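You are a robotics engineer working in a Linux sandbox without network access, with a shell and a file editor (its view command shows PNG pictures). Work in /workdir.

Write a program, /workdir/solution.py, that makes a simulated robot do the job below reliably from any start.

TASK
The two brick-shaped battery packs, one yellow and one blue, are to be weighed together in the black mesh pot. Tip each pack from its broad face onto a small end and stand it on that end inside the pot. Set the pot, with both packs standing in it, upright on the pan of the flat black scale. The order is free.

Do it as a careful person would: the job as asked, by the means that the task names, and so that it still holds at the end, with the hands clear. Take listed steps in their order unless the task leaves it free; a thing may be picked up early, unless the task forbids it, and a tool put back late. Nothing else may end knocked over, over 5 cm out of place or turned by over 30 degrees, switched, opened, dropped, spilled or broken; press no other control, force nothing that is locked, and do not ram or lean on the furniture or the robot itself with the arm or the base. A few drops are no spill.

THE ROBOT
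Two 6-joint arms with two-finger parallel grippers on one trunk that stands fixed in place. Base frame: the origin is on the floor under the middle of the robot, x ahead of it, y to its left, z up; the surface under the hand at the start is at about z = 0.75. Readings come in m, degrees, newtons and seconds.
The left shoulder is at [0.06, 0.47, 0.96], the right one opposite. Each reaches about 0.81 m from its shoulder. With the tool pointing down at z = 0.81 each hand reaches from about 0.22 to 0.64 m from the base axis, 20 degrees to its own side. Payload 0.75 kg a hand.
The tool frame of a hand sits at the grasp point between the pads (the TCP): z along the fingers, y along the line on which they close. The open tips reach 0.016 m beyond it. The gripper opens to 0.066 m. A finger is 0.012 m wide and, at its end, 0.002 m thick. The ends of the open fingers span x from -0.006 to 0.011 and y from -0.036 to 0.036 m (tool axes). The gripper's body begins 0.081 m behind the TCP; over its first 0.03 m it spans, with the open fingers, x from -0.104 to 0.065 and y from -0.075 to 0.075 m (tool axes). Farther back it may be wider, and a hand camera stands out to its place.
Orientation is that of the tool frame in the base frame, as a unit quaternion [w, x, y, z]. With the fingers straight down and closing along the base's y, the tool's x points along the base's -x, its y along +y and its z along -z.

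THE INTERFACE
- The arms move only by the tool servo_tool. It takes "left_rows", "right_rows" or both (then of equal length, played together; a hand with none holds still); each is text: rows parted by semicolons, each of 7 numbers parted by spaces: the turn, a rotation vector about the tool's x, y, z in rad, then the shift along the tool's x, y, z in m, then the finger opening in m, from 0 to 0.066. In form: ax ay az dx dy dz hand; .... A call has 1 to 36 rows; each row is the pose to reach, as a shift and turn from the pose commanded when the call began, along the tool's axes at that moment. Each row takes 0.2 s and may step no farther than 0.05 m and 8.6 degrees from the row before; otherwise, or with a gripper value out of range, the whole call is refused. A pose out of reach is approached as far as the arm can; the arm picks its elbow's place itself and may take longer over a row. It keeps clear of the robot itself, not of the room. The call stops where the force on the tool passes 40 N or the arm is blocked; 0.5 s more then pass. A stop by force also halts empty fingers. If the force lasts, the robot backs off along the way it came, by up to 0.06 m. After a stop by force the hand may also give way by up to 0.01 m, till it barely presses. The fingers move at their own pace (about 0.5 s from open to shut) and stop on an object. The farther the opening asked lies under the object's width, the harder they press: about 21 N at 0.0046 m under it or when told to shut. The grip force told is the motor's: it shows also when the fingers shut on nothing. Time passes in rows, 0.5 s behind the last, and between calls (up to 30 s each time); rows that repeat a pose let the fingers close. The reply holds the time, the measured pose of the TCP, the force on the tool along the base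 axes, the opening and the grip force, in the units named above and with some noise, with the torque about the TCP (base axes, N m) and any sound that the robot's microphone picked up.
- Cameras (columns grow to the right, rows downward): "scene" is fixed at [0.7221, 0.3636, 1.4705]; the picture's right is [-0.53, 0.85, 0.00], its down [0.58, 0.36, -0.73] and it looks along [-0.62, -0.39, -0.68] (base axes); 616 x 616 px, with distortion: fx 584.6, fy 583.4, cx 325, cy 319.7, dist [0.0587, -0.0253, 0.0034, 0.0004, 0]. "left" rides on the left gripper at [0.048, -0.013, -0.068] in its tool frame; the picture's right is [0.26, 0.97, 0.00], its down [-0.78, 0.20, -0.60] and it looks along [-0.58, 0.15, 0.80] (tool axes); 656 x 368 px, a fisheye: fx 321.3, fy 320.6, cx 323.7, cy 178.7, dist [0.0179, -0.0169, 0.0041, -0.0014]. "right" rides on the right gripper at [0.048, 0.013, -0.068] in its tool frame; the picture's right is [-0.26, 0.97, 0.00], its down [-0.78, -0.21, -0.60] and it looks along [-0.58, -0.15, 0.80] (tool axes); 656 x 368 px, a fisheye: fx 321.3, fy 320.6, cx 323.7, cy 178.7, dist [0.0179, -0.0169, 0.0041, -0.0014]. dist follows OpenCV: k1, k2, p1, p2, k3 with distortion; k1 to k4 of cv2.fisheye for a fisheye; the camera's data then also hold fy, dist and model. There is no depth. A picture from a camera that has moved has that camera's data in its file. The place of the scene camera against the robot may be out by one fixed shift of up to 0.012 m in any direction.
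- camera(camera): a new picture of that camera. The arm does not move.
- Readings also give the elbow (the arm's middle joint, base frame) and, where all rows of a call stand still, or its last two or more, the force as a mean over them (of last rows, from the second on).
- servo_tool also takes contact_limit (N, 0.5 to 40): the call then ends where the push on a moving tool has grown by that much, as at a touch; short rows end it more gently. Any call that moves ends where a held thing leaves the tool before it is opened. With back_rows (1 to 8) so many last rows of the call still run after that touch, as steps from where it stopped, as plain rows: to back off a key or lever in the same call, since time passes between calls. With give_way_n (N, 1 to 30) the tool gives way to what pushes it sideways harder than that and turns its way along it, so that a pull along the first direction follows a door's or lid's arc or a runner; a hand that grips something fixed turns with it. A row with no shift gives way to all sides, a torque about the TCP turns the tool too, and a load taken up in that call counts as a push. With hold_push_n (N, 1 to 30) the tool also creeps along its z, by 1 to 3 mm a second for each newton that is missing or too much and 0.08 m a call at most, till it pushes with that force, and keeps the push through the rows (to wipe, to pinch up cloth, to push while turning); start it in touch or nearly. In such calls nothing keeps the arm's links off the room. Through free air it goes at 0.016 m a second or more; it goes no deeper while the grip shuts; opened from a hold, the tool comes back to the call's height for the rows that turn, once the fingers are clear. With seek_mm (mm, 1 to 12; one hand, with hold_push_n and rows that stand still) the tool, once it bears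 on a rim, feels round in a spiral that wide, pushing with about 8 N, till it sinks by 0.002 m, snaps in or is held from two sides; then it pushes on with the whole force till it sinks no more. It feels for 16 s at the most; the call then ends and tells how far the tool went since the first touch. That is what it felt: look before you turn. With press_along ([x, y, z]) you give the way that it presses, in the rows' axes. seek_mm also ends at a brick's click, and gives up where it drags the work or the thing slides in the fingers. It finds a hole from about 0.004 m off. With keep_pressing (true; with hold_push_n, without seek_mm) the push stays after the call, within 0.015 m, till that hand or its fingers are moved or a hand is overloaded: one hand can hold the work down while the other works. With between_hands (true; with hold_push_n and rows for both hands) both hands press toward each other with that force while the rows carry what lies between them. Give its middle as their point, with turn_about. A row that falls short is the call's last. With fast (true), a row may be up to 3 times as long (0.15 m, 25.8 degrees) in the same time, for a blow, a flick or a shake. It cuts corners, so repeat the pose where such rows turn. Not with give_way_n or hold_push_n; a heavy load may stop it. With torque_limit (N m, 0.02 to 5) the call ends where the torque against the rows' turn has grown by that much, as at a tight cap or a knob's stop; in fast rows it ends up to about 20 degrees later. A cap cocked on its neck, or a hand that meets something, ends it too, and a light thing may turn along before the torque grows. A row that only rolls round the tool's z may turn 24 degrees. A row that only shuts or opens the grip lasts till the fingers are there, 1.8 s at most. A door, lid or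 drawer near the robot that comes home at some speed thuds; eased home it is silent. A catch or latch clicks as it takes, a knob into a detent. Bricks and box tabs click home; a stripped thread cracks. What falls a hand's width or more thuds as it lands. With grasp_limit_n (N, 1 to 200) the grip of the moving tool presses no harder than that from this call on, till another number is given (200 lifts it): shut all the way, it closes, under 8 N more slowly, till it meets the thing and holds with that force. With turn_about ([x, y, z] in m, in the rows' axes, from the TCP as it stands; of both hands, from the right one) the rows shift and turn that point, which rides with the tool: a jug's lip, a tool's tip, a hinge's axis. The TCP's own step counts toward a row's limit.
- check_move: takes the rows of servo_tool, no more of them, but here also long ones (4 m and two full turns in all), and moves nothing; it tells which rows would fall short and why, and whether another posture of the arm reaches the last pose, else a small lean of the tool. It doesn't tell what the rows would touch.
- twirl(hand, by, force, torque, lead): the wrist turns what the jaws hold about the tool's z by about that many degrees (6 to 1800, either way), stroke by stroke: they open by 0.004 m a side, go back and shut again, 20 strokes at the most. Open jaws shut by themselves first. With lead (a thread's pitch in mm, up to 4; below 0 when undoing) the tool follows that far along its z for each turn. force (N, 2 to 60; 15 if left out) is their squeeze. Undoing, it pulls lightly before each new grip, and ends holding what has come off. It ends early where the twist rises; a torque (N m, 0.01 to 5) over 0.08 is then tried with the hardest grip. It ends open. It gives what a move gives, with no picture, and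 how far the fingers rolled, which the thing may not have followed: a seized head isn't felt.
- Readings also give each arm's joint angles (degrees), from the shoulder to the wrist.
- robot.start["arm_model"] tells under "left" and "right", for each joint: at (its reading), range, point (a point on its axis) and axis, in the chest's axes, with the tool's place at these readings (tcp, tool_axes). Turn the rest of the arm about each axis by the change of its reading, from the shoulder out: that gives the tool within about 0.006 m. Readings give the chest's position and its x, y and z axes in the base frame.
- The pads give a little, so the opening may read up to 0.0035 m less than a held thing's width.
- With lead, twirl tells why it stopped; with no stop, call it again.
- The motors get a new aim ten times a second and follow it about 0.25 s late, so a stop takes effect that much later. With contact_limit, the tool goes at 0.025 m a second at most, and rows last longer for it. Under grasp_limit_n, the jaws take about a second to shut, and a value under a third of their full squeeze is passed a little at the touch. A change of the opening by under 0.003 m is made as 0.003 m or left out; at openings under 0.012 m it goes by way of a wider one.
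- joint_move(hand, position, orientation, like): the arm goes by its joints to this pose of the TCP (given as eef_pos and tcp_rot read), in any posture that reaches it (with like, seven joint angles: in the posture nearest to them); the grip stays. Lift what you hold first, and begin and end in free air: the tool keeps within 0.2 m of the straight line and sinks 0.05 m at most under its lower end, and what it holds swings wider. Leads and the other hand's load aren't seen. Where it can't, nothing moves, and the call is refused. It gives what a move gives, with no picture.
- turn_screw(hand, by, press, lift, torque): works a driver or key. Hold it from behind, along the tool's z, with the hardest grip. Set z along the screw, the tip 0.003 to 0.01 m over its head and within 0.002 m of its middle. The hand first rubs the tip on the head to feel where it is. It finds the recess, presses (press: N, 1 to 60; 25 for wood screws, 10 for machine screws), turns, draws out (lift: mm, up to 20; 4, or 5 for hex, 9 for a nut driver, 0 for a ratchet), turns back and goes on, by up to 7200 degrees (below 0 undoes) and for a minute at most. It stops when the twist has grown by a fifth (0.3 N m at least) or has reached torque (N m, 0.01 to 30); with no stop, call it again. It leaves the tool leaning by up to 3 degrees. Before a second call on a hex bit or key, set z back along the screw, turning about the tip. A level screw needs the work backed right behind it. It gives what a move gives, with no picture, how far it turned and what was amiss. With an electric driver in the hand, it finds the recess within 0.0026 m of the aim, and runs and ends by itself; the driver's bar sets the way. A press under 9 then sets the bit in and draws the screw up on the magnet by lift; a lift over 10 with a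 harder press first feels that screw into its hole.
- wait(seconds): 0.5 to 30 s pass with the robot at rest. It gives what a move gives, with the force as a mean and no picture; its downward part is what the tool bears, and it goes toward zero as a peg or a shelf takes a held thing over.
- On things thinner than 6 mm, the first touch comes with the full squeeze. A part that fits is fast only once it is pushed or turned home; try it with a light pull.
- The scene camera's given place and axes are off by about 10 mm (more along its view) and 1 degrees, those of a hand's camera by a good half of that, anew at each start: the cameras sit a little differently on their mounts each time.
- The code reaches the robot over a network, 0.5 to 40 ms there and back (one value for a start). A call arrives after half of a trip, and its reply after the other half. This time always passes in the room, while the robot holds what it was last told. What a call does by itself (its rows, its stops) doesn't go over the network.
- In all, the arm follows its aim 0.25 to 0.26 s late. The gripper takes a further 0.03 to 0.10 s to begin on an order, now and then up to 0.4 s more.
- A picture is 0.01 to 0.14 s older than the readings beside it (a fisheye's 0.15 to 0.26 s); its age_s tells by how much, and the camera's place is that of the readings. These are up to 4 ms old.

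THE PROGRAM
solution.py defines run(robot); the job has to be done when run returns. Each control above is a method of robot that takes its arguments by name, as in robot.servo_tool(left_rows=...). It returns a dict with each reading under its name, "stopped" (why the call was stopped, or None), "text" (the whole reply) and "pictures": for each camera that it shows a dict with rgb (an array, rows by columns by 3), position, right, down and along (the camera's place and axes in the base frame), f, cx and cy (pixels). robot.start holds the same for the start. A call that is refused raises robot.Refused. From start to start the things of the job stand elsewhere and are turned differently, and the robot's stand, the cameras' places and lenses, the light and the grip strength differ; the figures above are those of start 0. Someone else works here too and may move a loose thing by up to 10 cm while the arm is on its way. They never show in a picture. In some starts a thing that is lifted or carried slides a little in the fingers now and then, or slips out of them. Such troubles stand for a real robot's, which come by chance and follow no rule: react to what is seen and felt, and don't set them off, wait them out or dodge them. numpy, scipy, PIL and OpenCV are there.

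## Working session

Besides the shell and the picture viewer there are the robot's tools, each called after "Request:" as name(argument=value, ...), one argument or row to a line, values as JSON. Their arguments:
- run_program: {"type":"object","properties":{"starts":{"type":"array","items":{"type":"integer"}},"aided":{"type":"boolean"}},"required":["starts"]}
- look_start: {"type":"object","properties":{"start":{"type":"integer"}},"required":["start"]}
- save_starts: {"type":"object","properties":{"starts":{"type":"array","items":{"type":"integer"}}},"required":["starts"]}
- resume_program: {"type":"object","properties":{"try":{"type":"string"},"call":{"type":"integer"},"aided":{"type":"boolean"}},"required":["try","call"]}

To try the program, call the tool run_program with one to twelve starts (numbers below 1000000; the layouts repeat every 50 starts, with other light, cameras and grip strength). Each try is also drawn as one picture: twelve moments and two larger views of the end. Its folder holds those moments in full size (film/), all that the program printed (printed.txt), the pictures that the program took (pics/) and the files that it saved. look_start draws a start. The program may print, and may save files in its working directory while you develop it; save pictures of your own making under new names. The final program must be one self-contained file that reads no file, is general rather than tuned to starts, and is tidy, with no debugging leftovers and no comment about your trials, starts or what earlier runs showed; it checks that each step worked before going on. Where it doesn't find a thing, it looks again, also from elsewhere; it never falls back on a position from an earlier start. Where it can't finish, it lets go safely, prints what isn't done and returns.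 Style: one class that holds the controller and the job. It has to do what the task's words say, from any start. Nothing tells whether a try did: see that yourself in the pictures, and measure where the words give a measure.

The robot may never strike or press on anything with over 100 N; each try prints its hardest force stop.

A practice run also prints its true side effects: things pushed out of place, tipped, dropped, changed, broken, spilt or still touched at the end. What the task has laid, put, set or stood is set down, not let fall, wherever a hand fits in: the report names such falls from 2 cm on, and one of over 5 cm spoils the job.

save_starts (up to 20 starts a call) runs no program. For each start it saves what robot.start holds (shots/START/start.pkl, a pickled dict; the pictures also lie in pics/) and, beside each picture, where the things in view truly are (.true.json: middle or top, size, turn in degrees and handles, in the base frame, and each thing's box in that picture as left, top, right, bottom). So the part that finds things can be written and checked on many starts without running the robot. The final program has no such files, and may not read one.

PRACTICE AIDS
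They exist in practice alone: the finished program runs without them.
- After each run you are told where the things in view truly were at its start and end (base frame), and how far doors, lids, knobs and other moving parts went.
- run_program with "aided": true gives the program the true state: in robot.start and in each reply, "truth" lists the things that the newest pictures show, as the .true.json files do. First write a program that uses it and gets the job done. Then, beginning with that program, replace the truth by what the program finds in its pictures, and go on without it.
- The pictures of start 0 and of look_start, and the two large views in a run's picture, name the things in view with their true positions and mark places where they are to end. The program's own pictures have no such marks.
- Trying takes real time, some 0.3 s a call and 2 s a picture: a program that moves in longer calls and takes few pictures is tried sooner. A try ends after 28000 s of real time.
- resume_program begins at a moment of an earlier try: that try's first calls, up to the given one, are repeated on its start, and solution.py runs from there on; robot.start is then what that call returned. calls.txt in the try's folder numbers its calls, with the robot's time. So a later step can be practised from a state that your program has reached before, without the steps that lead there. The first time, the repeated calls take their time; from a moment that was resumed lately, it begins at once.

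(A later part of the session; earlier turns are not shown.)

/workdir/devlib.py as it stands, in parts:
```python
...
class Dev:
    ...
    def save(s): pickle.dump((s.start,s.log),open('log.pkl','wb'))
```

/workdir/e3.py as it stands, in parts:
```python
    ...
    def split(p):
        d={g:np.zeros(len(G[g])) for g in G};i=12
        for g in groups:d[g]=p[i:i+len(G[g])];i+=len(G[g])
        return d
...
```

Request:
run_program(
  starts=[2001,2005,2009,2013,2017,2024,2028,2030,2034,2041,2046,2048],
)

```text
start 2001: the program ran to its end; ended at 402 s after 200 calls; force stops 0; side effects: none; picture: runs/040_start2001/film.png
truly, at the start (base frame, m): yellow battery pack middle [0.352, -0.354, 0.76], turned 12.0 degrees; pen pot top [0.391, 0.054, 0.754], turned 112.0 degrees; blue battery pack middle [0.373, 0.209, 0.76], turned 38.0 degrees; pen pot middle [0.391, 0.054, 0.799], turned 112.0 degrees; parts scale pan top [0.368, -0.12, 0.768], turned -90.0 degrees; parts scale middle [0.35, -0.12, 0.759], turned -90.0 degrees; parts scale tare button middle [0.264, -0.175, 0.769], slid to -0.0 (shut 0.0, open 0.002); orange propeller middle [0.523, -0.023, 0.753], turned 13.0 degrees; orange propeller middle [0.505, 0.025, 0.753], turned -62.0 degrees; brushless motor middle [0.512, 0.119, 0.762], turned -25.0 degrees; brushless motor middle [0.531, 0.074, 0.762], turned -170.0 degrees; brushless motor middle [0.498, 0.168, 0.762], turned -70.0 degrees; usb stick middle [0.593, -0.005, 0.754], turned -75.0 degrees; brushless motor middle [0.549, 0.166, 0.762], turned 60.0 degrees; throttle dial middle [0.682, -0.226, 0.787], turned to 0.0 degrees (shut 0.0, open 180.0); alcohol spray trigger middle [0.754, -0.015, 0.93], turned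 to -0.0 degrees (shut 0.0, open 20.0)
truly, at the end (base frame, m): yellow battery pack middle [0.356, -0.108, 0.807], turned -172.0 degrees; pen pot top [0.368, -0.119, 0.772], turned 78.0 degrees; blue battery pack middle [0.381, -0.13, 0.807], turned 8.0 degrees; pen pot middle [0.368, -0.119, 0.817], turned 78.0 degrees; parts scale pan top [0.368, -0.12, 0.768], turned -90.0 degrees; parts scale tare button middle [0.264, -0.175, 0.769], slid to -0.0 (shut 0.0, open 0.002); parts scale middle [0.35, -0.12, 0.759], turned -90.0 degrees; brushless motor middle [0.498, 0.168, 0.762], turned -70.0 degrees; brushless motor middle [0.549, 0.166, 0.762], turned 60.0 degrees
truly, parts that move: parts scale tare button slides from 0 (shut) to 2 (open) mm: -0 at the start, -0 to -0 on the way, -0 at the end; throttle dial turns from 0 (shut) to 180 (open) degrees: 0 at the start, 0 to 0 on the way, 0 at the end; alcohol spray trigger turns from 0 (shut) to 20 (open) degrees: -0 at the start, -0 to -0 on the way, -0 at the end; keypad enter key slides from 0 (shut) to 1 (open) mm: -0 at the start, -0 to -0 on the way, -0 at the end; mouse menu button slides from 0 (shut) to 1 (open) mm: -0 at the start, -0 to -0 on the way, -0 at the end; printer door turns from 0 (shut) to 115 (open) degrees: 0 at the start, 0 to 0 on the way, 0 at the end; keypad point key slides from 0 (shut) to 1 (open) mm: -0 at the start, -0 to -0 on the way, -0 at the end; keypad zero key slides from 0 (shut) to 1 (open) mm: -0 at the start, -0 to -0 on the way, -0 at the end
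Setback: the blue has been moved
Done.

start 2005: the program ran to its end; ended at 464 s after 233 calls; force stops 0; side effects: none; picture: runs/040_start2005/film.png
truly, at the start (base frame, m): yellow battery pack middle [0.327, -0.41, 0.76], turned -6.0 degrees; pen pot top [0.238, 0.074, 0.754], turned -115.0 degrees; blue battery pack middle [0.475, 0.278, 0.76], turned -151.0 degrees; pen pot middle [0.238, 0.074, 0.799], turned -115.0 degrees; parts scale pan top [0.368, -0.17, 0.768], turned -90.0 degrees; parts scale middle [0.35, -0.17, 0.759], turned -90.0 degrees; parts scale tare button middle [0.264, -0.225, 0.769], slid to -0.0 (shut 0.0, open 0.002); brushless motor middle [0.499, 0.118, 0.762], turned -70.0 degrees; brushless motor middle [0.512, 0.069, 0.762], turned -25.0 degrees; brushless motor middle [0.549, 0.116, 0.762], turned 60.0 degrees; brushless motor middle [0.531, 0.024, 0.762], turned -170.0 degrees; orange propeller middle [0.505, -0.025, 0.753], turned -62.0 degrees; orange propeller middle [0.523, -0.073, 0.753], turned 13.0 degrees; usb stick middle [0.593, -0.055, 0.754], turned -75.0 degrees; steel parts dish middle [0.638, 0.05, 0.771], turned -90.0 degrees; throttle dial middle [0.682, -0.276, 0.787], turned to 0.0 degrees (shut 0.0, open 180.0)
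truly, at the end (base frame, m): yellow battery pack middle [0.361, -0.159, 0.807], turned -16.0 degrees; pen pot top [0.372, -0.174, 0.772], turned -132.0 degrees; blue battery pack middle [0.385, -0.189, 0.807], turned -16.0 degrees; pen pot middle [0.372, -0.174, 0.817], turned -132.0 degrees; parts scale pan top [0.368, -0.17, 0.768], turned -90.0 degrees; parts scale tare button middle [0.264, -0.225, 0.769], slid to -0.0 (shut 0.0, open 0.002); parts scale middle [0.35, -0.17, 0.759], turned -90.0 degrees; keypad zero key middle [0.573, 0.397, 0.755], slid to -0.0 (shut 0.0, open 0.001); keypad point key middle [0.574, 0.369, 0.755], slid to -0.0 (shut 0.0, open 0.001); keypad enter key middle [0.584, 0.351, 0.756], slid to -0.0 (shut 0.0, open 0.001); keypad three key middle [0.592, 0.37, 0.756], slid to -0.0 (shut 0.0, open 0.001); wireless mouse middle [0.614, 0.307, 0.765], turned -87.0 degrees; wireless keyboard middle [0.612, 0.548, 0.755], turned -88.0 degrees; brushless motor middle [0.499, 0.118, 0.762], turned -70.0 degrees
truly, parts that move: parts scale tare button slides from 0 (shut) to 2 (open) mm: -0 at the start, -0 to -0 on the way, -0 at the end; throttle dial turns from 0 (shut) to 180 (open) degrees: 0 at the start, 0 to 0 on the way, 0 at the end; keypad enter key slides from 0 (shut) to 1 (open) mm: -0 at the start, -0 to -0 on the way, -0 at the end; keypad point key slides from 0 (shut) to 1 (open) mm: -0 at the start, -0 to -0 on the way, -0 at the end; mouse menu button slides from 0 (shut) to 1 (open) mm: -0 at the start, -0 to -0 on the way, -0 at the end; printer door turns from 0 (shut) to 115 (open) degrees: 0 at the start, 0 to 0 on the way, 0 at the end; keypad zero key slides from 0 (shut) to 1 (open) mm: -0 at the start, -0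 to -0 on the way, -0 at the end; right arrow key slides from 0 (shut) to 1 (open) mm: -0 at the start, -0 to -0 on the way, -0 at the end
Setback: the pot isn't where it was
Setback: stopped in row 8 (left hand): the held thing left the tool; the commanded pose is now the measured one
Done.

start 2009: the program ran to its end; ended at 413 s after 204 calls; force stops 0; side effects: none; picture: runs/040_start2009/film.png
truly, at the start (base frame, m): yellow battery pack middle [0.324, -0.276, 0.76], turned -56.0 degrees; pen pot top [0.259, 0.143, 0.754], turned -40.0 degrees; blue battery pack middle [0.35, 0.353, 0.76], turned -6.0 degrees; pen pot middle [0.259, 0.143, 0.799], turned -40.0 degrees; parts scale pan top [0.368, -0.12, 0.768], turned -90.0 degrees; brushless motor middle [0.499, 0.168, 0.762], turned -70.0 degrees; keypad enter key middle [0.584, 0.401, 0.756], slid to -0.0 (shut 0.0, open 0.001); wireless mouse middle [0.614, 0.357, 0.765], turned -87.0 degrees; keypad point key middle [0.574, 0.419, 0.755], slid to -0.0 (shut 0.0, open 0.001); brushless motor middle [0.549, 0.166, 0.762], turned 60.0 degrees; brushless motor middle [0.512, 0.119, 0.762], turned -25.0 degrees; keypad three key middle [0.592, 0.42, 0.756], slid to -0.0 (shut 0.0, open 0.001); keypad zero key middle [0.573, 0.447, 0.755], slid to -0.0 (shut 0.0, open 0.001); keypad plus key middle [0.611, 0.402, 0.757], slid to -0.0 (shut 0.0, open 0.001); keypad two key middle [0.591, 0.439, 0.756], slid to -0.0 (shut 0.0, open 0.001); insulating tape middle [0.632, 0.275, 0.759], turned -90.0 degrees
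truly, at the end (base frame, m): yellow battery pack middle [0.352, -0.102, 0.807], turned 82.0 degrees; pen pot top [0.363, -0.115, 0.772], turned -16.0 degrees; blue battery pack middle [0.378, -0.128, 0.807], turned 82.0 degrees; pen pot middle [0.363, -0.115, 0.817], turned -16.0 degrees; parts scale pan top [0.368, -0.12, 0.768], turned -90.0 degrees; vented cover middle [0.369, 0.67, 0.796], turned -90.0 degrees; drone frame middle [0.365, 0.687, 0.78], turned -90.0 degrees; parts scale tare button middle [0.264, -0.175, 0.769], slid to -0.0 (shut 0.0, open 0.002); parts scale middle [0.35, -0.12, 0.759], turned -90.0 degrees; wireless mouse middle [0.614, 0.357, 0.765], turned -87.0 degrees; brushless motor middle [0.499, 0.168, 0.762], turned -70.0 degrees
truly, parts that move: keypad enter key slides from 0 (shut) to 1 (open) mm: -0 at the start, -0 to -0 on the way, -0 at the end; keypad point key slides from 0 (shut) to 1 (open) mm: -0 at the start, -0 to -0 on the way, -0 at the end; keypad three key slides from 0 (shut) to 1 (open) mm: -0 at the start, -0 to -0 on the way, -0 at the end; keypad zero key slides from 0 (shut) to 1 (open) mm: -0 at the start, -0 to -0 on the way, -0 at the end; keypad plus key slides from 0 (shut) to 1 (open) mm: -0 at the start, -0 to -0 on the way, -0 at the end; keypad two key slides from 0 (shut) to 1 (open) mm: -0 at the start, -0 to -0 on the way, -0 at the end; parts scale tare button slides from 0 (shut) to 2 (open) mm: -0 at the start, -0 to -0 on the way, -0 at the end; mouse menu button slides from 0 (shut) to 1 (open) mm: -0 at the start, -0 to -0 on the way, -0 at the end
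Done.

start 2013: the program ran to its end; ended at 460 s after 226 calls; force stops 0; side effects: none; picture: runs/040_start2013/film.png
truly, at the start (base frame, m): yellow battery pack middle [0.45, -0.428, 0.76], turned -1.0 degrees; pen pot top [0.358, 0.244, 0.754], turned 161.0 degrees; blue battery pack middle [0.291, 0.343, 0.76], turned 134.0 degrees; pen pot middle [0.358, 0.244, 0.799], turned 161.0 degrees; parts scale pan top [0.368, -0.12, 0.768], turned -90.0 degrees; parts scale middle [0.35, -0.12, 0.759], turned -90.0 degrees; parts scale tare button middle [0.264, -0.175, 0.769], slid to -0.0 (shut 0.0, open 0.002); brushless motor middle [0.499, 0.168, 0.762], turned -70.0 degrees; brushless motor middle [0.512, 0.119, 0.762], turned -25.0 degrees; brushless motor middle [0.549, 0.166, 0.762], turned 60.0 degrees; brushless motor middle [0.531, 0.074, 0.762], turned -170.0 degrees; orange propeller middle [0.505, 0.025, 0.753], turned -62.0 degrees; orange propeller middle [0.523, -0.023, 0.753], turned 13.0 degrees; usb stick middle [0.593, -0.005, 0.754], turned -75.0 degrees; steel parts dish middle [0.638, 0.1, 0.771], turned -90.0 degrees
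truly, at the end (base frame, m): yellow battery pack middle [0.353, -0.106, 0.807], turned 169.0 degrees; pen pot top [0.366, -0.116, 0.772], turned 63.0 degrees; blue battery pack middle [0.382, -0.125, 0.807], turned -11.0 degrees; pen pot middle [0.366, -0.116, 0.817], turned 63.0 degrees; parts scale pan top [0.368, -0.12, 0.768], turned -90.0 degrees; drone frame middle [0.365, 0.687, 0.78], turned -90.0 degrees; parts scale tare button middle [0.264, -0.175, 0.769], slid to -0.0 (shut 0.0, open 0.002); parts scale middle [0.35, -0.12, 0.759], turned -90.0 degrees; wireless mouse middle [0.614, 0.357, 0.765], turned -87.0 degrees; brushless motor middle [0.499, 0.168, 0.762], turned -70.0 degrees; brushless motor middle [0.549, 0.166, 0.762], turned 60.0 degrees
truly, parts that move: parts scale tare button slides from 0 (shut) to 2 (open) mm: -0 at the start, -0 to -0 on the way, -0 at the end; keypad enter key slides from 0 (shut) to 1 (open) mm: -0 at the start, -0 to -0 on the way, -0 at the end; mouse menu button slides from 0 (shut) to 1 (open) mm: -0 at the start, -0 to -0 on the way, -0 at the end; throttle dial turns from 0 (shut) to 180 (open) degrees: 0 at the start, 0 to 0 on the way, 0 at the end; printer door turns from 0 (shut) to 115 (open) degrees: 0 at the start, 0 to 0 on the way, 0 at the end; alcohol spray trigger turns from 0 (shut) to 20 (open) degrees: -0 at the start, -0 to -0 on the way, -0 at the end; keypad point key slides from 0 (shut) to 1 (open) mm: -0 at the start, -0 to -0 on the way, -0 at the end; keypad zero key slides from 0 (shut) to 1 (open) mm: -0 at the start, -0 to -0 on the way, -0 at the end
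Setback: the blue isn't where it was
Setback: stopped in row 7 (right hand): the held thing left the tool; the commanded pose is now the measured one
Setback: stopped in row 9 (right hand): the held thing left the tool; the commanded pose is now the measured one
Done.

start 2017: the program ran to its end; ended at 390 s after 196 calls; force stops 0; side effects: none; picture: runs/040_start2017/film.png
truly, at the start (base frame, m): yellow battery pack middle [0.431, -0.356, 0.76], turned 16.0 degrees; pen pot top [0.329, 0.022, 0.754], turned -88.0 degrees; blue battery pack middle [0.417, 0.13, 0.76], turned -10.0 degrees; pen pot middle [0.329, 0.022, 0.799], turned -88.0 degrees; parts scale pan top [0.368, -0.12, 0.768], turned -90.0 degrees; parts scale tare button middle [0.264, -0.175, 0.769], slid to -0.0 (shut 0.0, open 0.002); brushless motor middle [0.512, 0.119, 0.762], turned -25.0 degrees; brushless motor middle [0.498, 0.168, 0.762], turned -70.0 degrees; orange propeller middle [0.505, 0.025, 0.753], turned -62.0 degrees; parts scale middle [0.35, -0.12, 0.759], turned -90.0 degrees; brushless motor middle [0.531, 0.074, 0.762], turned -170.0 degrees; brushless motor middle [0.549, 0.166, 0.762], turned 60.0 degrees; orange propeller middle [0.523, -0.023, 0.753], turned 13.0 degrees; usb stick middle [0.593, -0.005, 0.754], turned -75.0 degrees; steel parts dish middle [0.638, 0.1, 0.771], turned -90.0 degrees; throttle dial middle [0.682, -0.226, 0.787], turned to 0.0 degrees (shut 0.0, open 180.0)
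truly, at the end (base frame, m): yellow battery pack middle [0.388, -0.122, 0.807], turned 14.0 degrees; pen pot top [0.372, -0.113, 0.772], turned -101.0 degrees; blue battery pack middle [0.359, -0.103, 0.807], turned 14.0 degrees; pen pot middle [0.372, -0.113, 0.817], turned -101.0 degrees; parts scale pan top [0.368, -0.12, 0.768], turned -90.0 degrees; parts scale tare button middle [0.264, -0.175, 0.769], slid to -0.0 (shut 0.0, open 0.002); parts scale middle [0.35, -0.12, 0.759], turned -90.0 degrees; brushless motor middle [0.498, 0.168, 0.762], turned -70.0 degrees
truly, parts that move: parts scale tare button slides from 0 (shut) to 2 (open) mm: -0 at the start, -0 to -0 on the way, -0 at the end; throttle dial turns from 0 (shut) to 180 (open) degrees: 0 at the start, 0 to 0 on the way, 0 at the end; mouse menu button slides from 0 (shut) to 1 (open) mm: -0 at the start, -0 to -0 on the way, -0 at the end; keypad enter key slides from 0 (shut) to 1 (open) mm: -0 at the start, -0 to -0 on the way, -0 at the end; printer door turns from 0 (shut) to 115 (open) degrees: 0 at the start, 0 to 0 on the way, 0 at the end; alcohol spray trigger turns from 0 (shut) to 20 (open) degrees: -0 at the start, -0 to -0 on the way, -0 at the end; charger start button slides from 0 (shut) to 2 (open) mm: -0 at the start, -0 to -0 on the way, -0 at the end; keypad point key slides from 0 (shut) to 1 (open) mm: -0 at the start, -0 to -0 on the way, -0 at the end
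Done.

start 2024: the program ran to its end; ended at 488 s after 238 calls; force stops 0; side effects: none; picture: runs/040_start2024/film.png
truly, at the start (base frame, m): yellow battery pack middle [0.461, -0.34, 0.76], turned 123.0 degrees; pen pot top [0.406, 0.032, 0.754], turned -9.0 degrees; blue battery pack middle [0.426, 0.213, 0.76], turned 101.0 degrees; pen pot middle [0.406, 0.032, 0.799], turned -9.0 degrees; parts scale pan top [0.418, -0.12, 0.768], turned -90.0 degrees; parts scale tare button middle [0.314, -0.175, 0.769], slid to -0.0 (shut 0.0, open 0.002); parts scale middle [0.4, -0.12, 0.759], turned -90.0 degrees; brushless motor middle [0.562, 0.119, 0.762], turned -25.0 degrees; brushless motor middle [0.548, 0.168, 0.762], turned -70.0 degrees; orange propeller middle [0.555, 0.025, 0.753], turned -62.0 degrees; brushless motor middle [0.581, 0.074, 0.762], turned -170.0 degrees; brushless motor middle [0.599, 0.166, 0.762], turned 60.0 degrees; orange propeller middle [0.573, -0.023, 0.753], turned 13.0 degrees; throttle dial middle [0.732, -0.226, 0.787], turned to 0.0 degrees (shut 0.0, open 180.0); usb stick middle [0.643, -0.005, 0.754], turned -75.0 degrees; steel parts dish middle [0.688, 0.1, 0.771], turned -90.0 degrees
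truly, at the end (base frame, m): yellow battery pack middle [0.411, -0.105, 0.807], turned -91.0 degrees; pen pot top [0.423, -0.118, 0.772], turned -25.0 degrees; blue battery pack middle [0.434, -0.13, 0.807], turned -91.0 degrees; pen pot middle [0.423, -0.118, 0.817], turned -25.0 degrees; parts scale pan top [0.418, -0.12, 0.768], turned -90.0 degrees; parts scale tare button middle [0.314, -0.175, 0.769], slid to -0.0 (shut 0.0, open 0.002); parts scale middle [0.4, -0.12, 0.759], turned -90.0 degrees; brushless motor middle [0.548, 0.168, 0.762], turned -70.0 degrees
truly, parts that move: parts scale tare button slides from 0 (shut) to 2 (open) mm: -0 at the start, -0 to -0 on the way, -0 at the end; throttle dial turns from 0 (shut) to 180 (open) degrees: 0 at the start, 0 to 0 on the way, 0 at the end; keypad enter key slides from 0 (shut) to 1 (open) mm: -0 at the start, -0 to -0 on the way, -0 at the end; printer door turns from 0 (shut) to 115 (open) degrees: 0 at the start, 0 to 0 on the way, 0 at the end; keypad point key slides from 0 (shut) to 1 (open) mm: -0 at the start, -0 to -0 on the way, -0 at the end; keypad zero key slides from 0 (shut) to 1 (open) mm: -0 at the start, -0 to -0 on the way, -0 at the end; down arrow key slides from 0 (shut) to 1 (open) mm: -0 at the start, -0 to -0 on the way, -0 at the end; keypad plus key slides from 0 (shut) to 1 (open) mm: -0 at the start, -0 to -0 on the way, -0 at the end
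Setback: the pot isn't where it was
Done.

start 2028: the program ran to its end; ended at 404 s after 195 calls; force stops 0; side effects: none; picture: runs/040_start2028/film.png
truly, at the start (base frame, m): yellow battery pack middle [0.398, -0.275, 0.76], turned 16.0 degrees; pen pot top [0.276, 0.169, 0.754], turned 21.0 degrees; blue battery pack middle [0.459, 0.297, 0.76], turned 123.0 degrees; pen pot middle [0.276, 0.169, 0.799], turned 21.0 degrees; parts scale pan top [0.368, -0.12, 0.768], turned -90.0 degrees; brushless motor middle [0.499, 0.168, 0.762], turned -70.0 degrees; brushless motor middle [0.512, 0.119, 0.762], turned -25.0 degrees; brushless motor middle [0.549, 0.166, 0.762], turned 60.0 degrees; parts scale tare button middle [0.264, -0.175, 0.769], slid to -0.0 (shut 0.0, open 0.002); parts scale middle [0.35, -0.12, 0.759], turned -90.0 degrees; brushless motor middle [0.531, 0.074, 0.762], turned -170.0 degrees; orange propeller middle [0.505, 0.025, 0.753], turned -62.0 degrees; insulating tape middle [0.632, 0.275, 0.759], turned -90.0 degrees; wireless mouse middle [0.614, 0.357, 0.765], turned -87.0 degrees; orange propeller middle [0.523, -0.023, 0.753], turned 13.0 degrees; steel parts dish middle [0.638, 0.1, 0.771], turned -90.0 degrees
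truly, at the end (base frame, m): yellow battery pack middle [0.383, -0.123, 0.807], turned -176.0 degrees; pen pot top [0.368, -0.115, 0.772], turned 86.0 degrees; blue battery pack middle [0.353, -0.102, 0.807], turned 4.0 degrees; pen pot middle [0.368, -0.115, 0.817], turned 86.0 degrees; parts scale pan top [0.368, -0.12, 0.768], turned -90.0 degrees; vented cover middle [0.369, 0.67, 0.796], turned -90.0 degrees; drone frame middle [0.365, 0.687, 0.78], turned -90.0 degrees; parts scale tare button middle [0.264, -0.175, 0.769], slid to -0.0 (shut 0.0, open 0.002); parts scale middle [0.35, -0.12, 0.759], turned -90.0 degrees; wireless mouse middle [0.614, 0.357, 0.765], turned -87.0 degrees; brushless motor middle [0.499, 0.168, 0.762], turned -70.0 degrees; brushless motor middle [0.549, 0.166, 0.762], turned 60.0 degrees; insulating tape middle [0.632, 0.275, 0.759], turned -90.0 degrees
truly, parts that move: parts scale tare button slides from 0 (shut) to 2 (open) mm: -0 at the start, -0 to -0 on the way, -0 at the end; keypad enter key slides from 0 (shut) to 1 (open) mm: -0 at the start, -0 to -0 on the way, -0 at the end; mouse menu button slides from 0 (shut) to 1 (open) mm: -0 at the start, -0 to -0 on the way, -0 at the end; throttle dial turns from 0 (shut) to 180 (open) degrees: 0 at the start, 0 to 0 on the way, 0 at the end; printer door turns from 0 (shut) to 115 (open) degrees: 0 at the start, 0 to 0 on the way, 0 at the end; keypad point key slides from 0 (shut) to 1 (open) mm: -0 at the start, -0 to -0 on the way, -0 at the end; keypad zero key slides from 0 (shut) to 1 (open) mm: -0 at the start, -0 to -0 on the way, -0 at the end; right arrow key slides from 0 (shut) to 1 (open) mm: -0 at the start, -0 to -0 on the way, -0 at the end
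Done.

start 2030: the program ran to its end; ended at 552 s after 274 calls; force stops 0; side effects: none; picture: runs/040_start2030/film.png
truly, at the start (base frame, m): yellow battery pack middle [0.58, -0.26, 0.76], turned 52.0 degrees; pen pot top [0.551, 0.225, 0.754], turned -25.0 degrees; blue battery pack middle [0.38, 0.278, 0.76], turned 92.0 degrees; pen pot middle [0.551, 0.225, 0.799], turned -25.0 degrees; parts scale pan top [0.518, -0.07, 0.768], turned -90.0 degrees; brushless motor middle [0.649, 0.218, 0.762], turned -70.0 degrees; brushless motor middle [0.662, 0.169, 0.762], turned -25.0 degrees; parts scale tare button middle [0.414, -0.125, 0.769], slid to -0.0 (shut 0.0, open 0.002); brushless motor middle [0.699, 0.216, 0.762], turned 60.0 degrees; brushless motor middle [0.681, 0.124, 0.762], turned -170.0 degrees; orange propeller middle [0.655, 0.075, 0.753], turned -62.0 degrees; parts scale middle [0.5, -0.07, 0.759], turned -90.0 degrees; orange propeller middle [0.673, 0.027, 0.753], turned 13.0 degrees; wireless mouse middle [0.764, 0.407, 0.765], turned -87.0 degrees; insulating tape middle [0.782, 0.325, 0.759], turned -90.0 degrees; keypad enter key middle [0.734, 0.451, 0.756], slid to -0.0 (shut 0.0, open 0.001)
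truly, at the end (base frame, m): yellow battery pack middle [0.535, -0.063, 0.807], turned -126.0 degrees; pen pot top [0.521, -0.071, 0.772], turned -74.0 degrees; blue battery pack middle [0.501, -0.078, 0.807], turned -126.0 degrees; pen pot middle [0.521, -0.071, 0.817], turned -74.0 degrees; parts scale pan top [0.518, -0.07, 0.768], turned -90.0 degrees; parts scale tare button middle [0.414, -0.125, 0.769], slid to -0.0 (shut 0.0, open 0.002); drone frame middle [0.515, 0.737, 0.78], turned -90.0 degrees
truly, parts that move: parts scale tare button slides from 0 (shut) to 2 (open) mm: -0 at the start, -0 to -0 on the way, -0 at the end; keypad enter key slides from 0 (shut) to 1 (open) mm: -0 at the start, -0 to -0 on the way, -0 at the end; printer door turns from 0 (shut) to 115 (open) degrees: 0 at the start, 0 to 0 on the way, 0 at the end; throttle dial turns from 0 (shut) to 180 (open) degrees: 0 at the start, 0 to 0 on the way, 0 at the end; keypad point key slides from 0 (shut) to 1 (open) mm: -0 at the start, -0 to -0 on the way, -0 at the end; keypad zero key slides from 0 (shut) to 1 (open) mm: -0 at the start, -0 to -0 on the way, -0 at the end; keypad three key slides from 0 (shut) to 1 (open) mm: -0 at the start, -0 to -0 on the way, -0 at the end; right arrow key slides from 0 (shut) to 1 (open) mm: -0 at the start, -0 to -0 on the way, -0 at the end
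Setback: the pot has been moved
Done.

start 2034: the program ran to its end; ended at 389 s after 199 calls; force stops 0; side effects: none; picture: runs/040_start2034/film.png
truly, at the start (base frame, m): yellow battery pack middle [0.316, -0.291, 0.76], turned -59.0 degrees; pen pot top [0.277, 0.175, 0.754], turned 15.0 degrees; blue battery pack middle [0.247, 0.385, 0.76], turned -23.0 degrees; pen pot middle [0.277, 0.175, 0.799], turned 15.0 degrees; parts scale pan top [0.368, -0.07, 0.768], turned -90.0 degrees; parts scale middle [0.35, -0.07, 0.759], turned -90.0 degrees; parts scale tare button middle [0.264, -0.125, 0.769], slid to -0.0 (shut 0.0, open 0.002); brushless motor middle [0.498, 0.218, 0.762], turned -70.0 degrees; orange propeller middle [0.523, 0.027, 0.753], turned 13.0 degrees; orange propeller middle [0.505, 0.075, 0.753], turned -62.0 degrees; brushless motor middle [0.512, 0.169, 0.762], turned -25.0 degrees; brushless motor middle [0.549, 0.216, 0.762], turned 60.0 degrees; brushless motor middle [0.531, 0.124, 0.762], turned -170.0 degrees; usb stick middle [0.593, 0.045, 0.754], turned -75.0 degrees; insulating tape middle [0.632, 0.325, 0.759], turned -90.0 degrees; steel parts dish middle [0.638, 0.15, 0.771], turned -90.0 degrees
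truly, at the end (base frame, m): yellow battery pack middle [0.385, -0.078, 0.807], turned 40.0 degrees; pen pot top [0.371, -0.067, 0.772], turned -65.0 degrees; blue battery pack middle [0.358, -0.057, 0.807], turned 40.0 degrees; pen pot middle [0.371, -0.067, 0.817], turned -65.0 degrees; parts scale pan top [0.368, -0.07, 0.768], turned -90.0 degrees; parts scale tare button middle [0.264, -0.125, 0.769], slid to -0.0 (shut 0.0, open 0.002); brushless motor middle [0.498, 0.218, 0.762], turned -70.0 degrees; brushless motor middle [0.512, 0.169, 0.762], turned -25.0 degrees; brushless motor middle [0.549, 0.216, 0.762], turned 60.0 degrees; parts scale middle [0.35, -0.07, 0.759], turned -90.0 degrees; insulating tape middle [0.632, 0.325, 0.759], turned -90.0 degrees; printer door middle [0.695, -0.572, 0.915], turned to 0.0 degrees (shut 0.0, open 115.0); pliers middle [0.583, -0.677, 0.758], turned -22.0 degrees
truly, parts that move: parts scale tare button slides from 0 (shut) to 2 (open) mm: -0 at the start, -0 to -0 on the way, -0 at the end; printer door turns from 0 (shut) to 115 (open) degrees: 0 at the start, 0 to 0 on the way, 0 at the end; throttle dial turns from 0 (shut) to 180 (open) degrees: 0 at the start, 0 to 0 on the way, 0 at the end; alcohol spray trigger turns from 0 (shut) to 20 (open) degrees: -0 at the start, -0 to -0 on the way, -0 at the end; keypad point key slides from 0 (shut) to 1 (open) mm: -0 at the start, -0 to -0 on the way, -0 at the end; keypad enter key slides from 0 (shut) to 1 (open) mm: -0 at the start, -0 to -0 on the way, -0 at the end; keypad zero key slides from 0 (shut) to 1 (open) mm: -0 at the start, -0 to -0 on the way, -0 at the end; keypad three key slides from 0 (shut) to 1 (open) mm: -0 at the start, -0 to -0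 on the way, -0 at the end
Done.

start 2041: the program ran to its end; ended at 401 s after 201 calls; force stops 0; side effects: none; picture: runs/040_start2041/film.png
truly, at the start (base frame, m): yellow battery pack middle [0.396, -0.264, 0.76], turned -67.0 degrees; pen pot top [0.272, 0.148, 0.754], turned 46.0 degrees; blue battery pack middle [0.334, 0.417, 0.76], turned 135.0 degrees; pen pot middle [0.272, 0.148, 0.799], turned 46.0 degrees; parts scale pan top [0.368, -0.07, 0.768], turned -90.0 degrees; brushless motor middle [0.498, 0.218, 0.762], turned -70.0 degrees; brushless motor middle [0.512, 0.169, 0.762], turned -25.0 degrees; brushless motor middle [0.549, 0.216, 0.762], turned 60.0 degrees; parts scale tare button middle [0.264, -0.125, 0.769], slid to -0.0 (shut 0.0, open 0.002); parts scale middle [0.35, -0.07, 0.759], turned -90.0 degrees; brushless motor middle [0.531, 0.124, 0.762], turned -170.0 degrees; wireless mouse middle [0.614, 0.407, 0.765], turned -87.0 degrees; keypad enter key middle [0.584, 0.451, 0.756], slid to -0.0 (shut 0.0, open 0.001); insulating tape middle [0.632, 0.325, 0.759], turned -90.0 degrees; keypad point key middle [0.574, 0.47, 0.755], slid to -0.0 (shut 0.0, open 0.001); keypad three key middle [0.592, 0.47, 0.756], slid to -0.0 (shut 0.0, open 0.001)
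truly, at the end (base frame, m): yellow battery pack middle [0.38, -0.082, 0.807], turned 75.0 degrees; pen pot top [0.366, -0.072, 0.772], turned -34.0 degrees; blue battery pack middle [0.352, -0.061, 0.807], turned -105.0 degrees; pen pot middle [0.366, -0.072, 0.817], turned -34.0 degrees; parts scale pan top [0.368, -0.07, 0.768], turned -90.0 degrees; drone frame middle [0.365, 0.737, 0.78], turned -90.0 degrees; brushless motor middle [0.498, 0.218, 0.762], turned -70.0 degrees; parts scale tare button middle [0.264, -0.125, 0.769], slid to -0.0 (shut 0.0, open 0.002); wireless mouse middle [0.614, 0.407, 0.765], turned -87.0 degrees; brushless motor middle [0.512, 0.169, 0.762], turned -25.0 degrees; brushless motor middle [0.549, 0.216, 0.762], turned 60.0 degrees; insulating tape middle [0.632, 0.325, 0.759], turned -90.0 degrees; parts scale middle [0.35, -0.07, 0.759], turned -90.0 degrees; pliers middle [0.583, -0.677, 0.758], turned -22.0 degrees; printer door middle [0.695, -0.572, 0.915], turned to 0.0 degrees (shut 0.0, open 115.0)
truly, parts that move: parts scale tare button slides from 0 (shut) to 2 (open) mm: -0 at the start, -0 to -0 on the way, -0 at the end; keypad enter key slides from 0 (shut) to 1 (open) mm: -0 at the start, -0 to -0 on the way, -0 at the end; keypad point key slides from 0 (shut) to 1 (open) mm: -0 at the start, -0 to -0 on the way, -0 at the end; keypad three key slides from 0 (shut) to 1 (open) mm: -0 at the start, -0 to -0 on the way, -0 at the end; mouse menu button slides from 0 (shut) to 1 (open) mm: -0 at the start, -0 to -0 on the way, -0 at the end; printer door turns from 0 (shut) to 115 (open) degrees: 0 at the start, 0 to 0 on the way, 0 at the end; throttle dial turns from 0 (shut) to 180 (open) degrees: 0 at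 the start, 0 to 0 on the way, 0 at the end; alcohol spray trigger turns from 0 (shut) to 20 (open) degrees: -0 at the start, -0 to -0 on the way, -0 at the end
Done.

start 2046: the program ran to its end; ended at 392 s after 199 calls; force stops 0; side effects: none; picture: runs/040_start2046/film.png
truly, at the start (base frame, m): yellow battery pack middle [0.294, -0.36, 0.76], turned -122.0 degrees; pen pot top [0.33, 0.07, 0.754], turned 54.0 degrees; blue battery pack middle [0.334, 0.171, 0.76], turned -179.0 degrees; pen pot middle [0.33, 0.07, 0.799], turned 54.0 degrees; parts scale pan top [0.368, -0.12, 0.768], turned -90.0 degrees; brushless motor middle [0.499, 0.168, 0.762], turned -70.0 degrees; brushless motor middle [0.512, 0.119, 0.762], turned -25.0 degrees; brushless motor middle [0.549, 0.166, 0.762], turned 60.0 degrees; brushless motor middle [0.531, 0.074, 0.762], turned -170.0 degrees; orange propeller middle [0.505, 0.025, 0.753], turned -62.0 degrees; orange propeller middle [0.523, -0.023, 0.753], turned 13.0 degrees; parts scale tare button middle [0.264, -0.175, 0.769], slid to -0.0 (shut 0.0, open 0.002); parts scale middle [0.35, -0.12, 0.759], turned -90.0 degrees; steel parts dish middle [0.638, 0.1, 0.771], turned -90.0 degrees; usb stick middle [0.593, -0.005, 0.754], turned -75.0 degrees; insulating tape middle [0.632, 0.275, 0.759], turned -90.0 degrees
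truly, at the end (base frame, m): yellow battery pack middle [0.354, -0.105, 0.807], turned -48.0 degrees; pen pot top [0.367, -0.119, 0.772], turned 30.0 degrees; blue battery pack middle [0.381, -0.13, 0.807], turned -48.0 degrees; pen pot middle [0.367, -0.119, 0.817], turned 30.0 degrees; parts scale pan top [0.368, -0.12, 0.768], turned -90.0 degrees; parts scale tare button middle [0.264, -0.175, 0.769], slid to -0.0 (shut 0.0, open 0.002); parts scale middle [0.35, -0.12, 0.759], turned -90.0 degrees; brushless motor middle [0.499, 0.168, 0.762], turned -70.0 degrees; brushless motor middle [0.549, 0.166, 0.762], turned 60.0 degrees
truly, parts that move: parts scale tare button slides from 0 (shut) to 2 (open) mm: -0 at the start, -0 to -0 on the way, -0 at the end; keypad enter key slides from 0 (shut) to 1 (open) mm: -0 at the start, -0 to -0 on the way, -0 at the end; mouse menu button slides from 0 (shut) to 1 (open) mm: -0 at the start, -0 to -0 on the way, -0 at the end; throttle dial turns from 0 (shut) to 180 (open) degrees: 0 at the start, 0 to 0 on the way, 0 at the end; printer door turns from 0 (shut) to 115 (open) degrees: 0 at the start, 0 to 0 on the way, 0 at the end; keypad point key slides from 0 (shut) to 1 (open) mm: -0 at the start, -0 to -0 on the way, -0 at the end; keypad zero key slides from 0 (shut) to 1 (open) mm: -0 at the start, -0 to -0 on the way, -0 at the end; right arrow key slides from 0 (shut) to 1 (open) mm: -0 at the start, -0 to -0 on the way, -0 at the end
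Done.

start 2048: the program ran to its end; ended at 395 s after 197 calls; force stops 0; side effects: none; picture: runs/040_start2048/film.png
truly, at the start (base frame, m): yellow battery pack middle [0.32, -0.376, 0.76], turned 78.0 degrees; pen pot top [0.398, 0.212, 0.754], turned 116.0 degrees; blue battery pack middle [0.396, 0.314, 0.76], turned -83.0 degrees; pen pot middle [0.398, 0.212, 0.799], turned 116.0 degrees; parts scale pan top [0.368, -0.07, 0.768], turned -90.0 degrees; brushless motor middle [0.498, 0.218, 0.762], turned -70.0 degrees; parts scale middle [0.35, -0.07, 0.759], turned -90.0 degrees; parts scale tare button middle [0.264, -0.125, 0.769], slid to -0.0 (shut 0.0, open 0.002); brushless motor middle [0.512, 0.169, 0.762], turned -25.0 degrees; brushless motor middle [0.549, 0.216, 0.762], turned 60.0 degrees; brushless motor middle [0.531, 0.124, 0.762], turned -170.0 degrees; orange propeller middle [0.505, 0.075, 0.753], turned -62.0 degrees; insulating tape middle [0.632, 0.325, 0.759], turned -90.0 degrees; steel parts dish middle [0.638, 0.15, 0.771], turned -90.0 degrees; orange propeller middle [0.523, 0.027, 0.753], turned 13.0 degrees; wireless mouse middle [0.614, 0.407, 0.765], turned -87.0 degrees
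truly, at the end (base frame, m): yellow battery pack middle [0.387, -0.075, 0.807], turned 141.0 degrees; pen pot top [0.372, -0.066, 0.772], turned 41.0 degrees; blue battery pack middle [0.359, -0.055, 0.807], turned 141.0 degrees; pen pot middle [0.372, -0.066, 0.817], turned 41.0 degrees; parts scale pan top [0.368, -0.07, 0.768], turned -90.0 degrees; parts scale tare button middle [0.264, -0.125, 0.769], slid to -0.0 (shut 0.0, open 0.002); brushless motor middle [0.498, 0.218, 0.762], turned -70.0 degrees; wireless mouse middle [0.614, 0.407, 0.765], turned -87.0 degrees; brushless motor middle [0.549, 0.216, 0.762], turned 60.0 degrees; brushless motor middle [0.512, 0.169, 0.762], turned -25.0 degrees; mouse menu button middle [0.64, 0.397, 0.767], slid to -0.0 (shut 0.0, open 0.001); printer door middle [0.695, -0.572, 0.915], turned to 0.0 degrees (shut 0.0, open 115.0); pliers middle [0.583, -0.677, 0.758], turned -22.0 degrees; parts scale middle [0.35, -0.07, 0.759], turned -90.0 degrees; insulating tape middle [0.632, 0.325, 0.759], turned -90.0 degrees
truly, parts that move: parts scale tare button slides from 0 (shut) to 2 (open) mm: -0 at the start, -0 to -0 on the way, -0 at the end; printer door turns from 0 (shut) to 115 (open) degrees: 0 at the start, 0 to 0 on the way, 0 at the end; throttle dial turns from 0 (shut) to 180 (open) degrees: 0 at the start, 0 to 0 on the way, 0 at the end; alcohol spray trigger turns from 0 (shut) to 20 (open) degrees: -0 at the start, -0 to -0 on the way, -0 at the end; keypad point key slides from 0 (shut) to 1 (open) mm: -0 at the start, -0 to -0 on the way, -0 at the end; keypad enter key slides from 0 (shut) to 1 (open) mm: -0 at the start, -0 to -0 on the way, -0 at the end; keypad zero key slides from 0 (shut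) to 1 (open) mm: -0 at the start, -0 to -0 on the way, -0 at the end; keypad three key slides from 0 (shut) to 1 (open) mm: -0 at the start, -0 to -0 on the way, -0 at the end
Done.
```

```bash
cd /workdir && md5sum solution.py final_v4.py && python - <<'EOF'
import glob,re,os
from PIL import Image,ImageDraw
D=sorted(glob.glob('runs/040_*'))
W=Image.new('RGB',(4*400,3*300))
for k,d in enumerate(D):
    f=sorted(glob.glob(d+'/pics/*.png'),key=lambda p:int(os.path.basename(p).split('_')[0]))[-1]
    i=Image.open(f).convert('RGB').crop((128,0,528,300)).point(lambda v:int(255*(v/255)**.7))
    ImageDraw.Draw(i).text((4,4),d[9:],fill=(0,255,0));W.paste(i,(400*(k%4),300*(k//4)))
W.save('m.png')
EOF
```

```text
8ba652d361ad3dd550c1464b94fe4281  solution.py
8ba652d361ad3dd550c1464b94fe4281  final_v4.py
```

View /workdir/m.png

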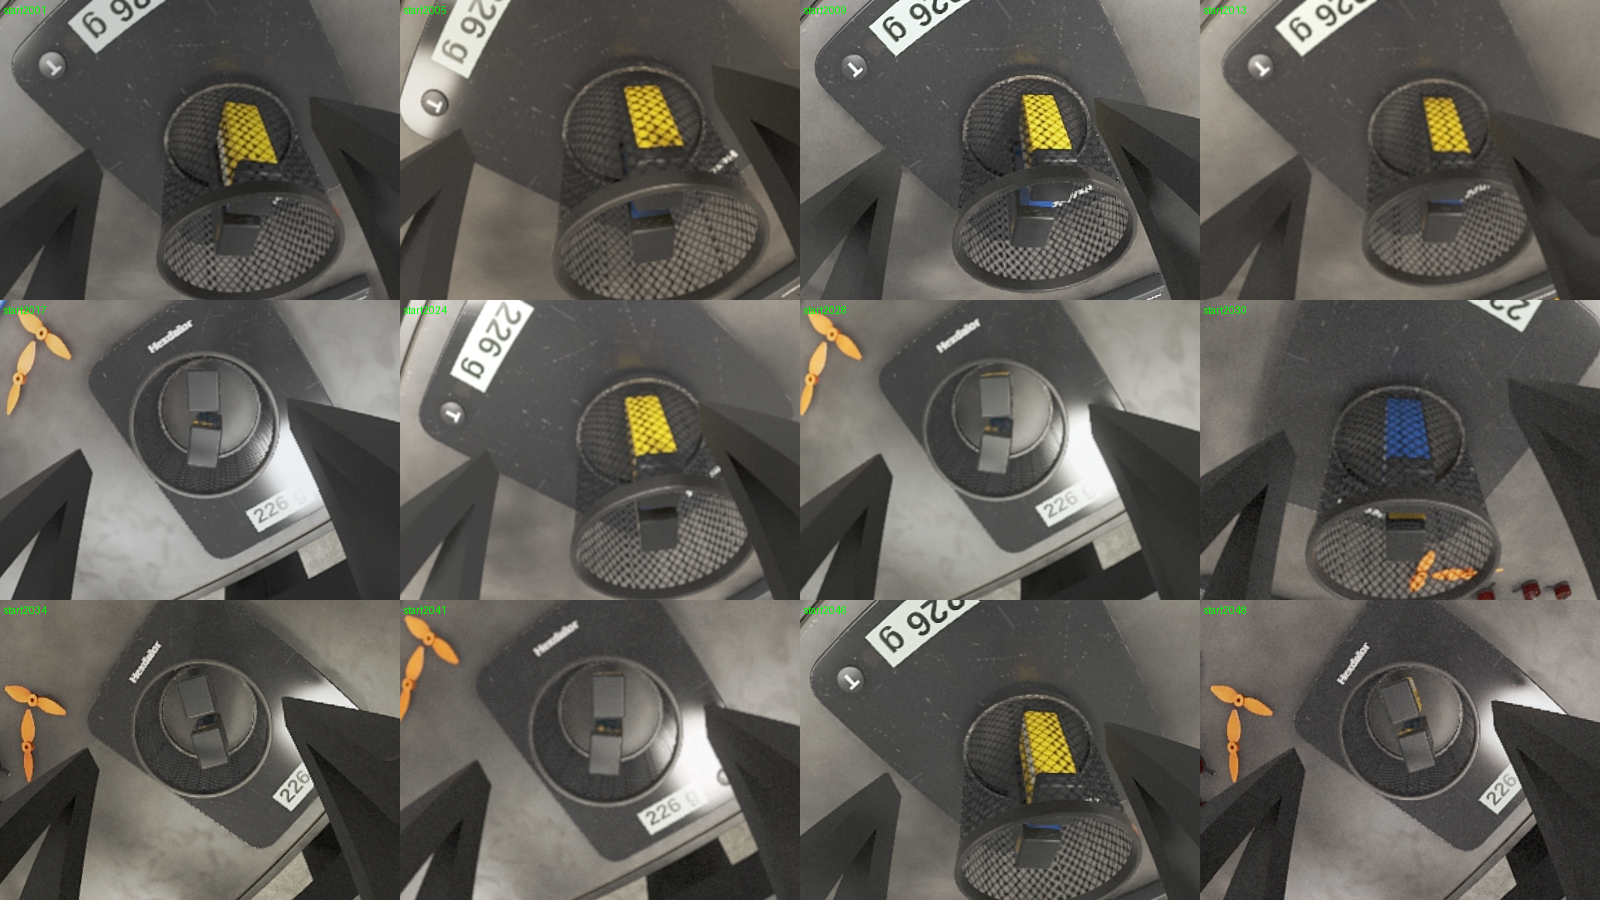

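View /workdir/runs/040_start2013/film.png

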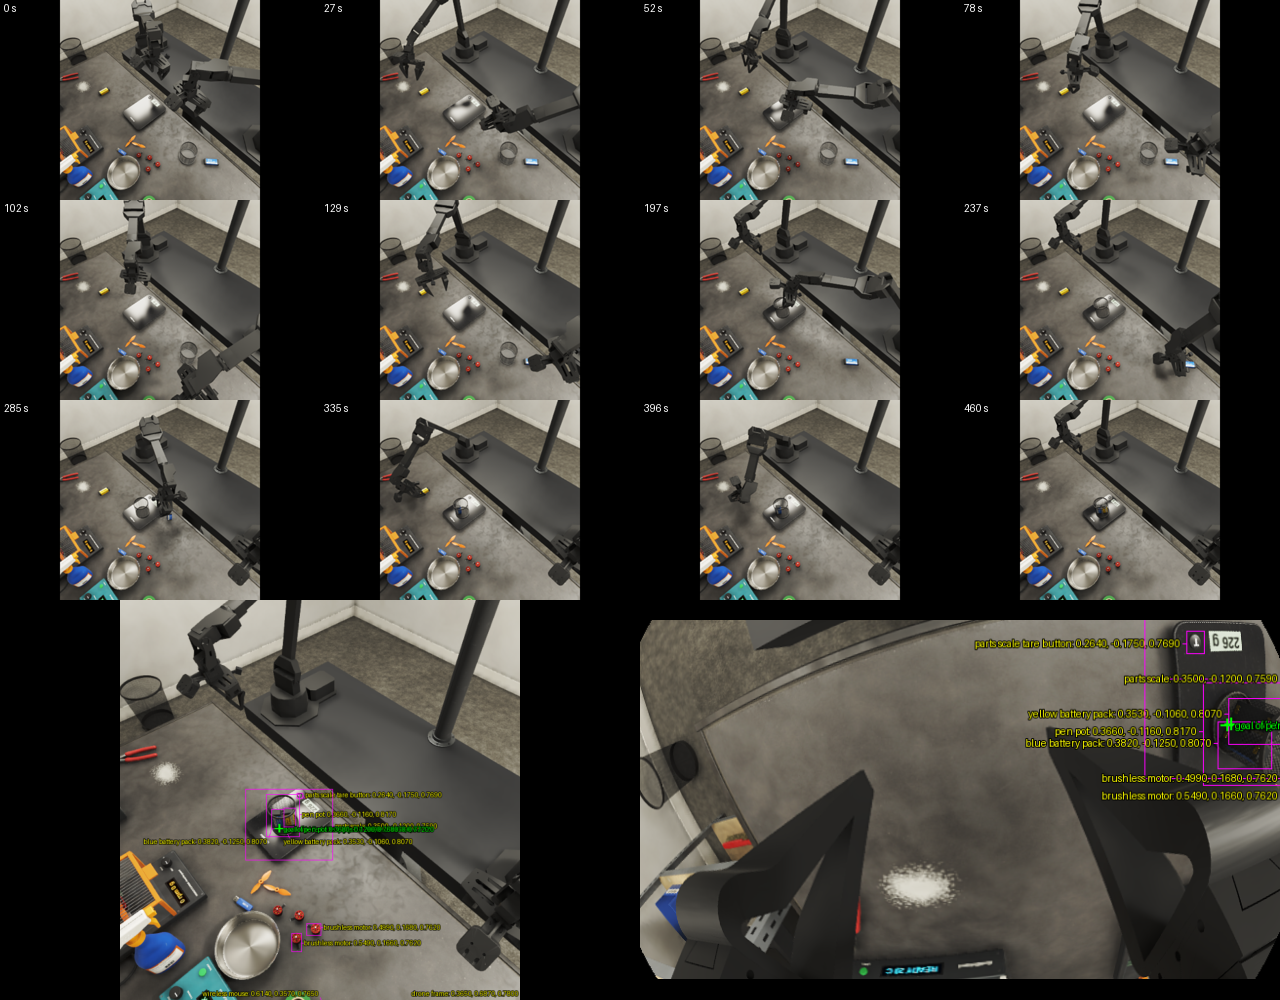

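View /workdir/runs/040_start2005/film.png

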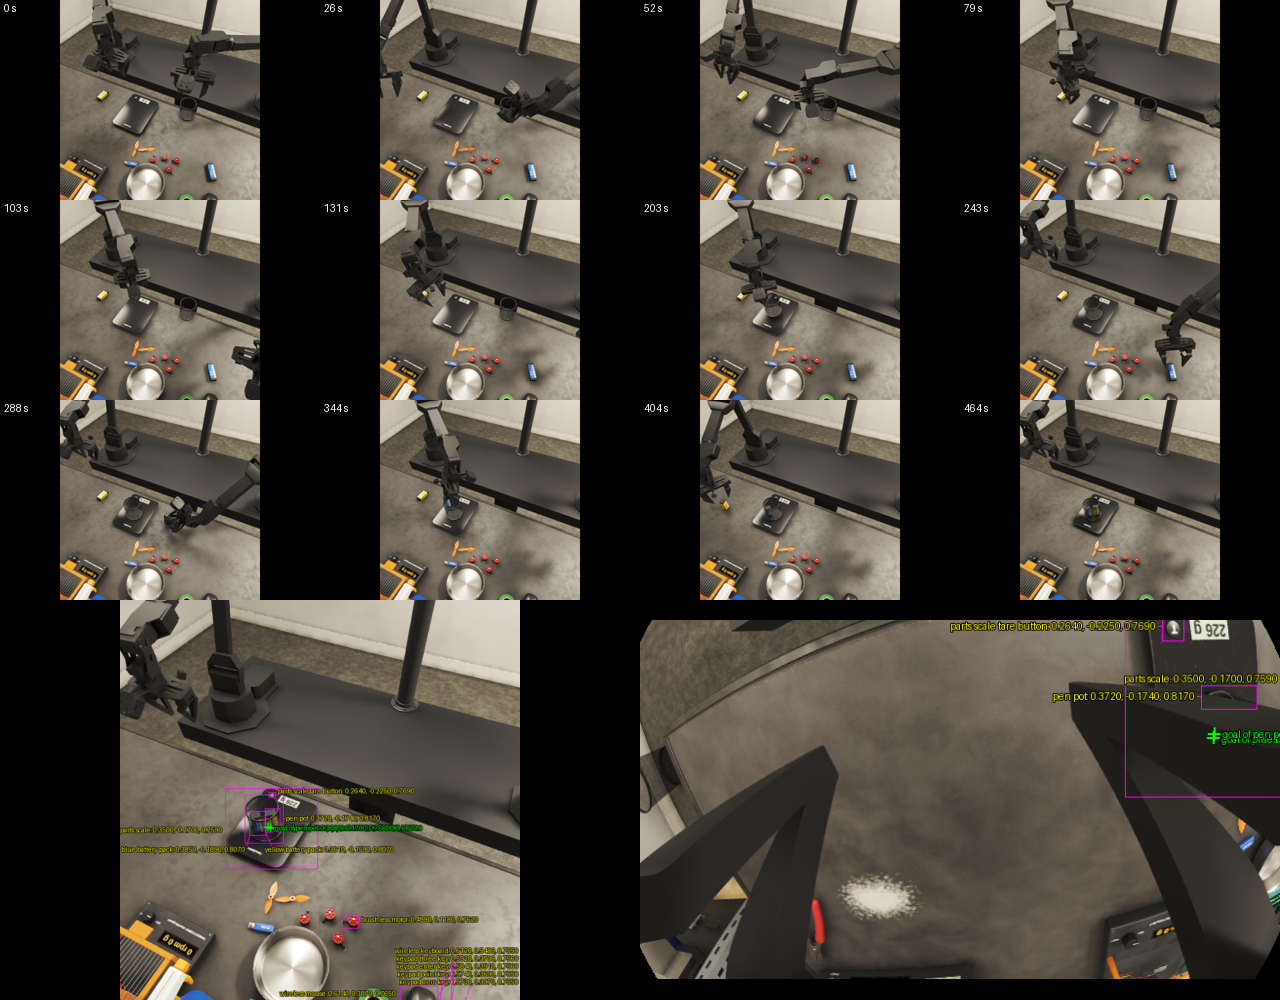

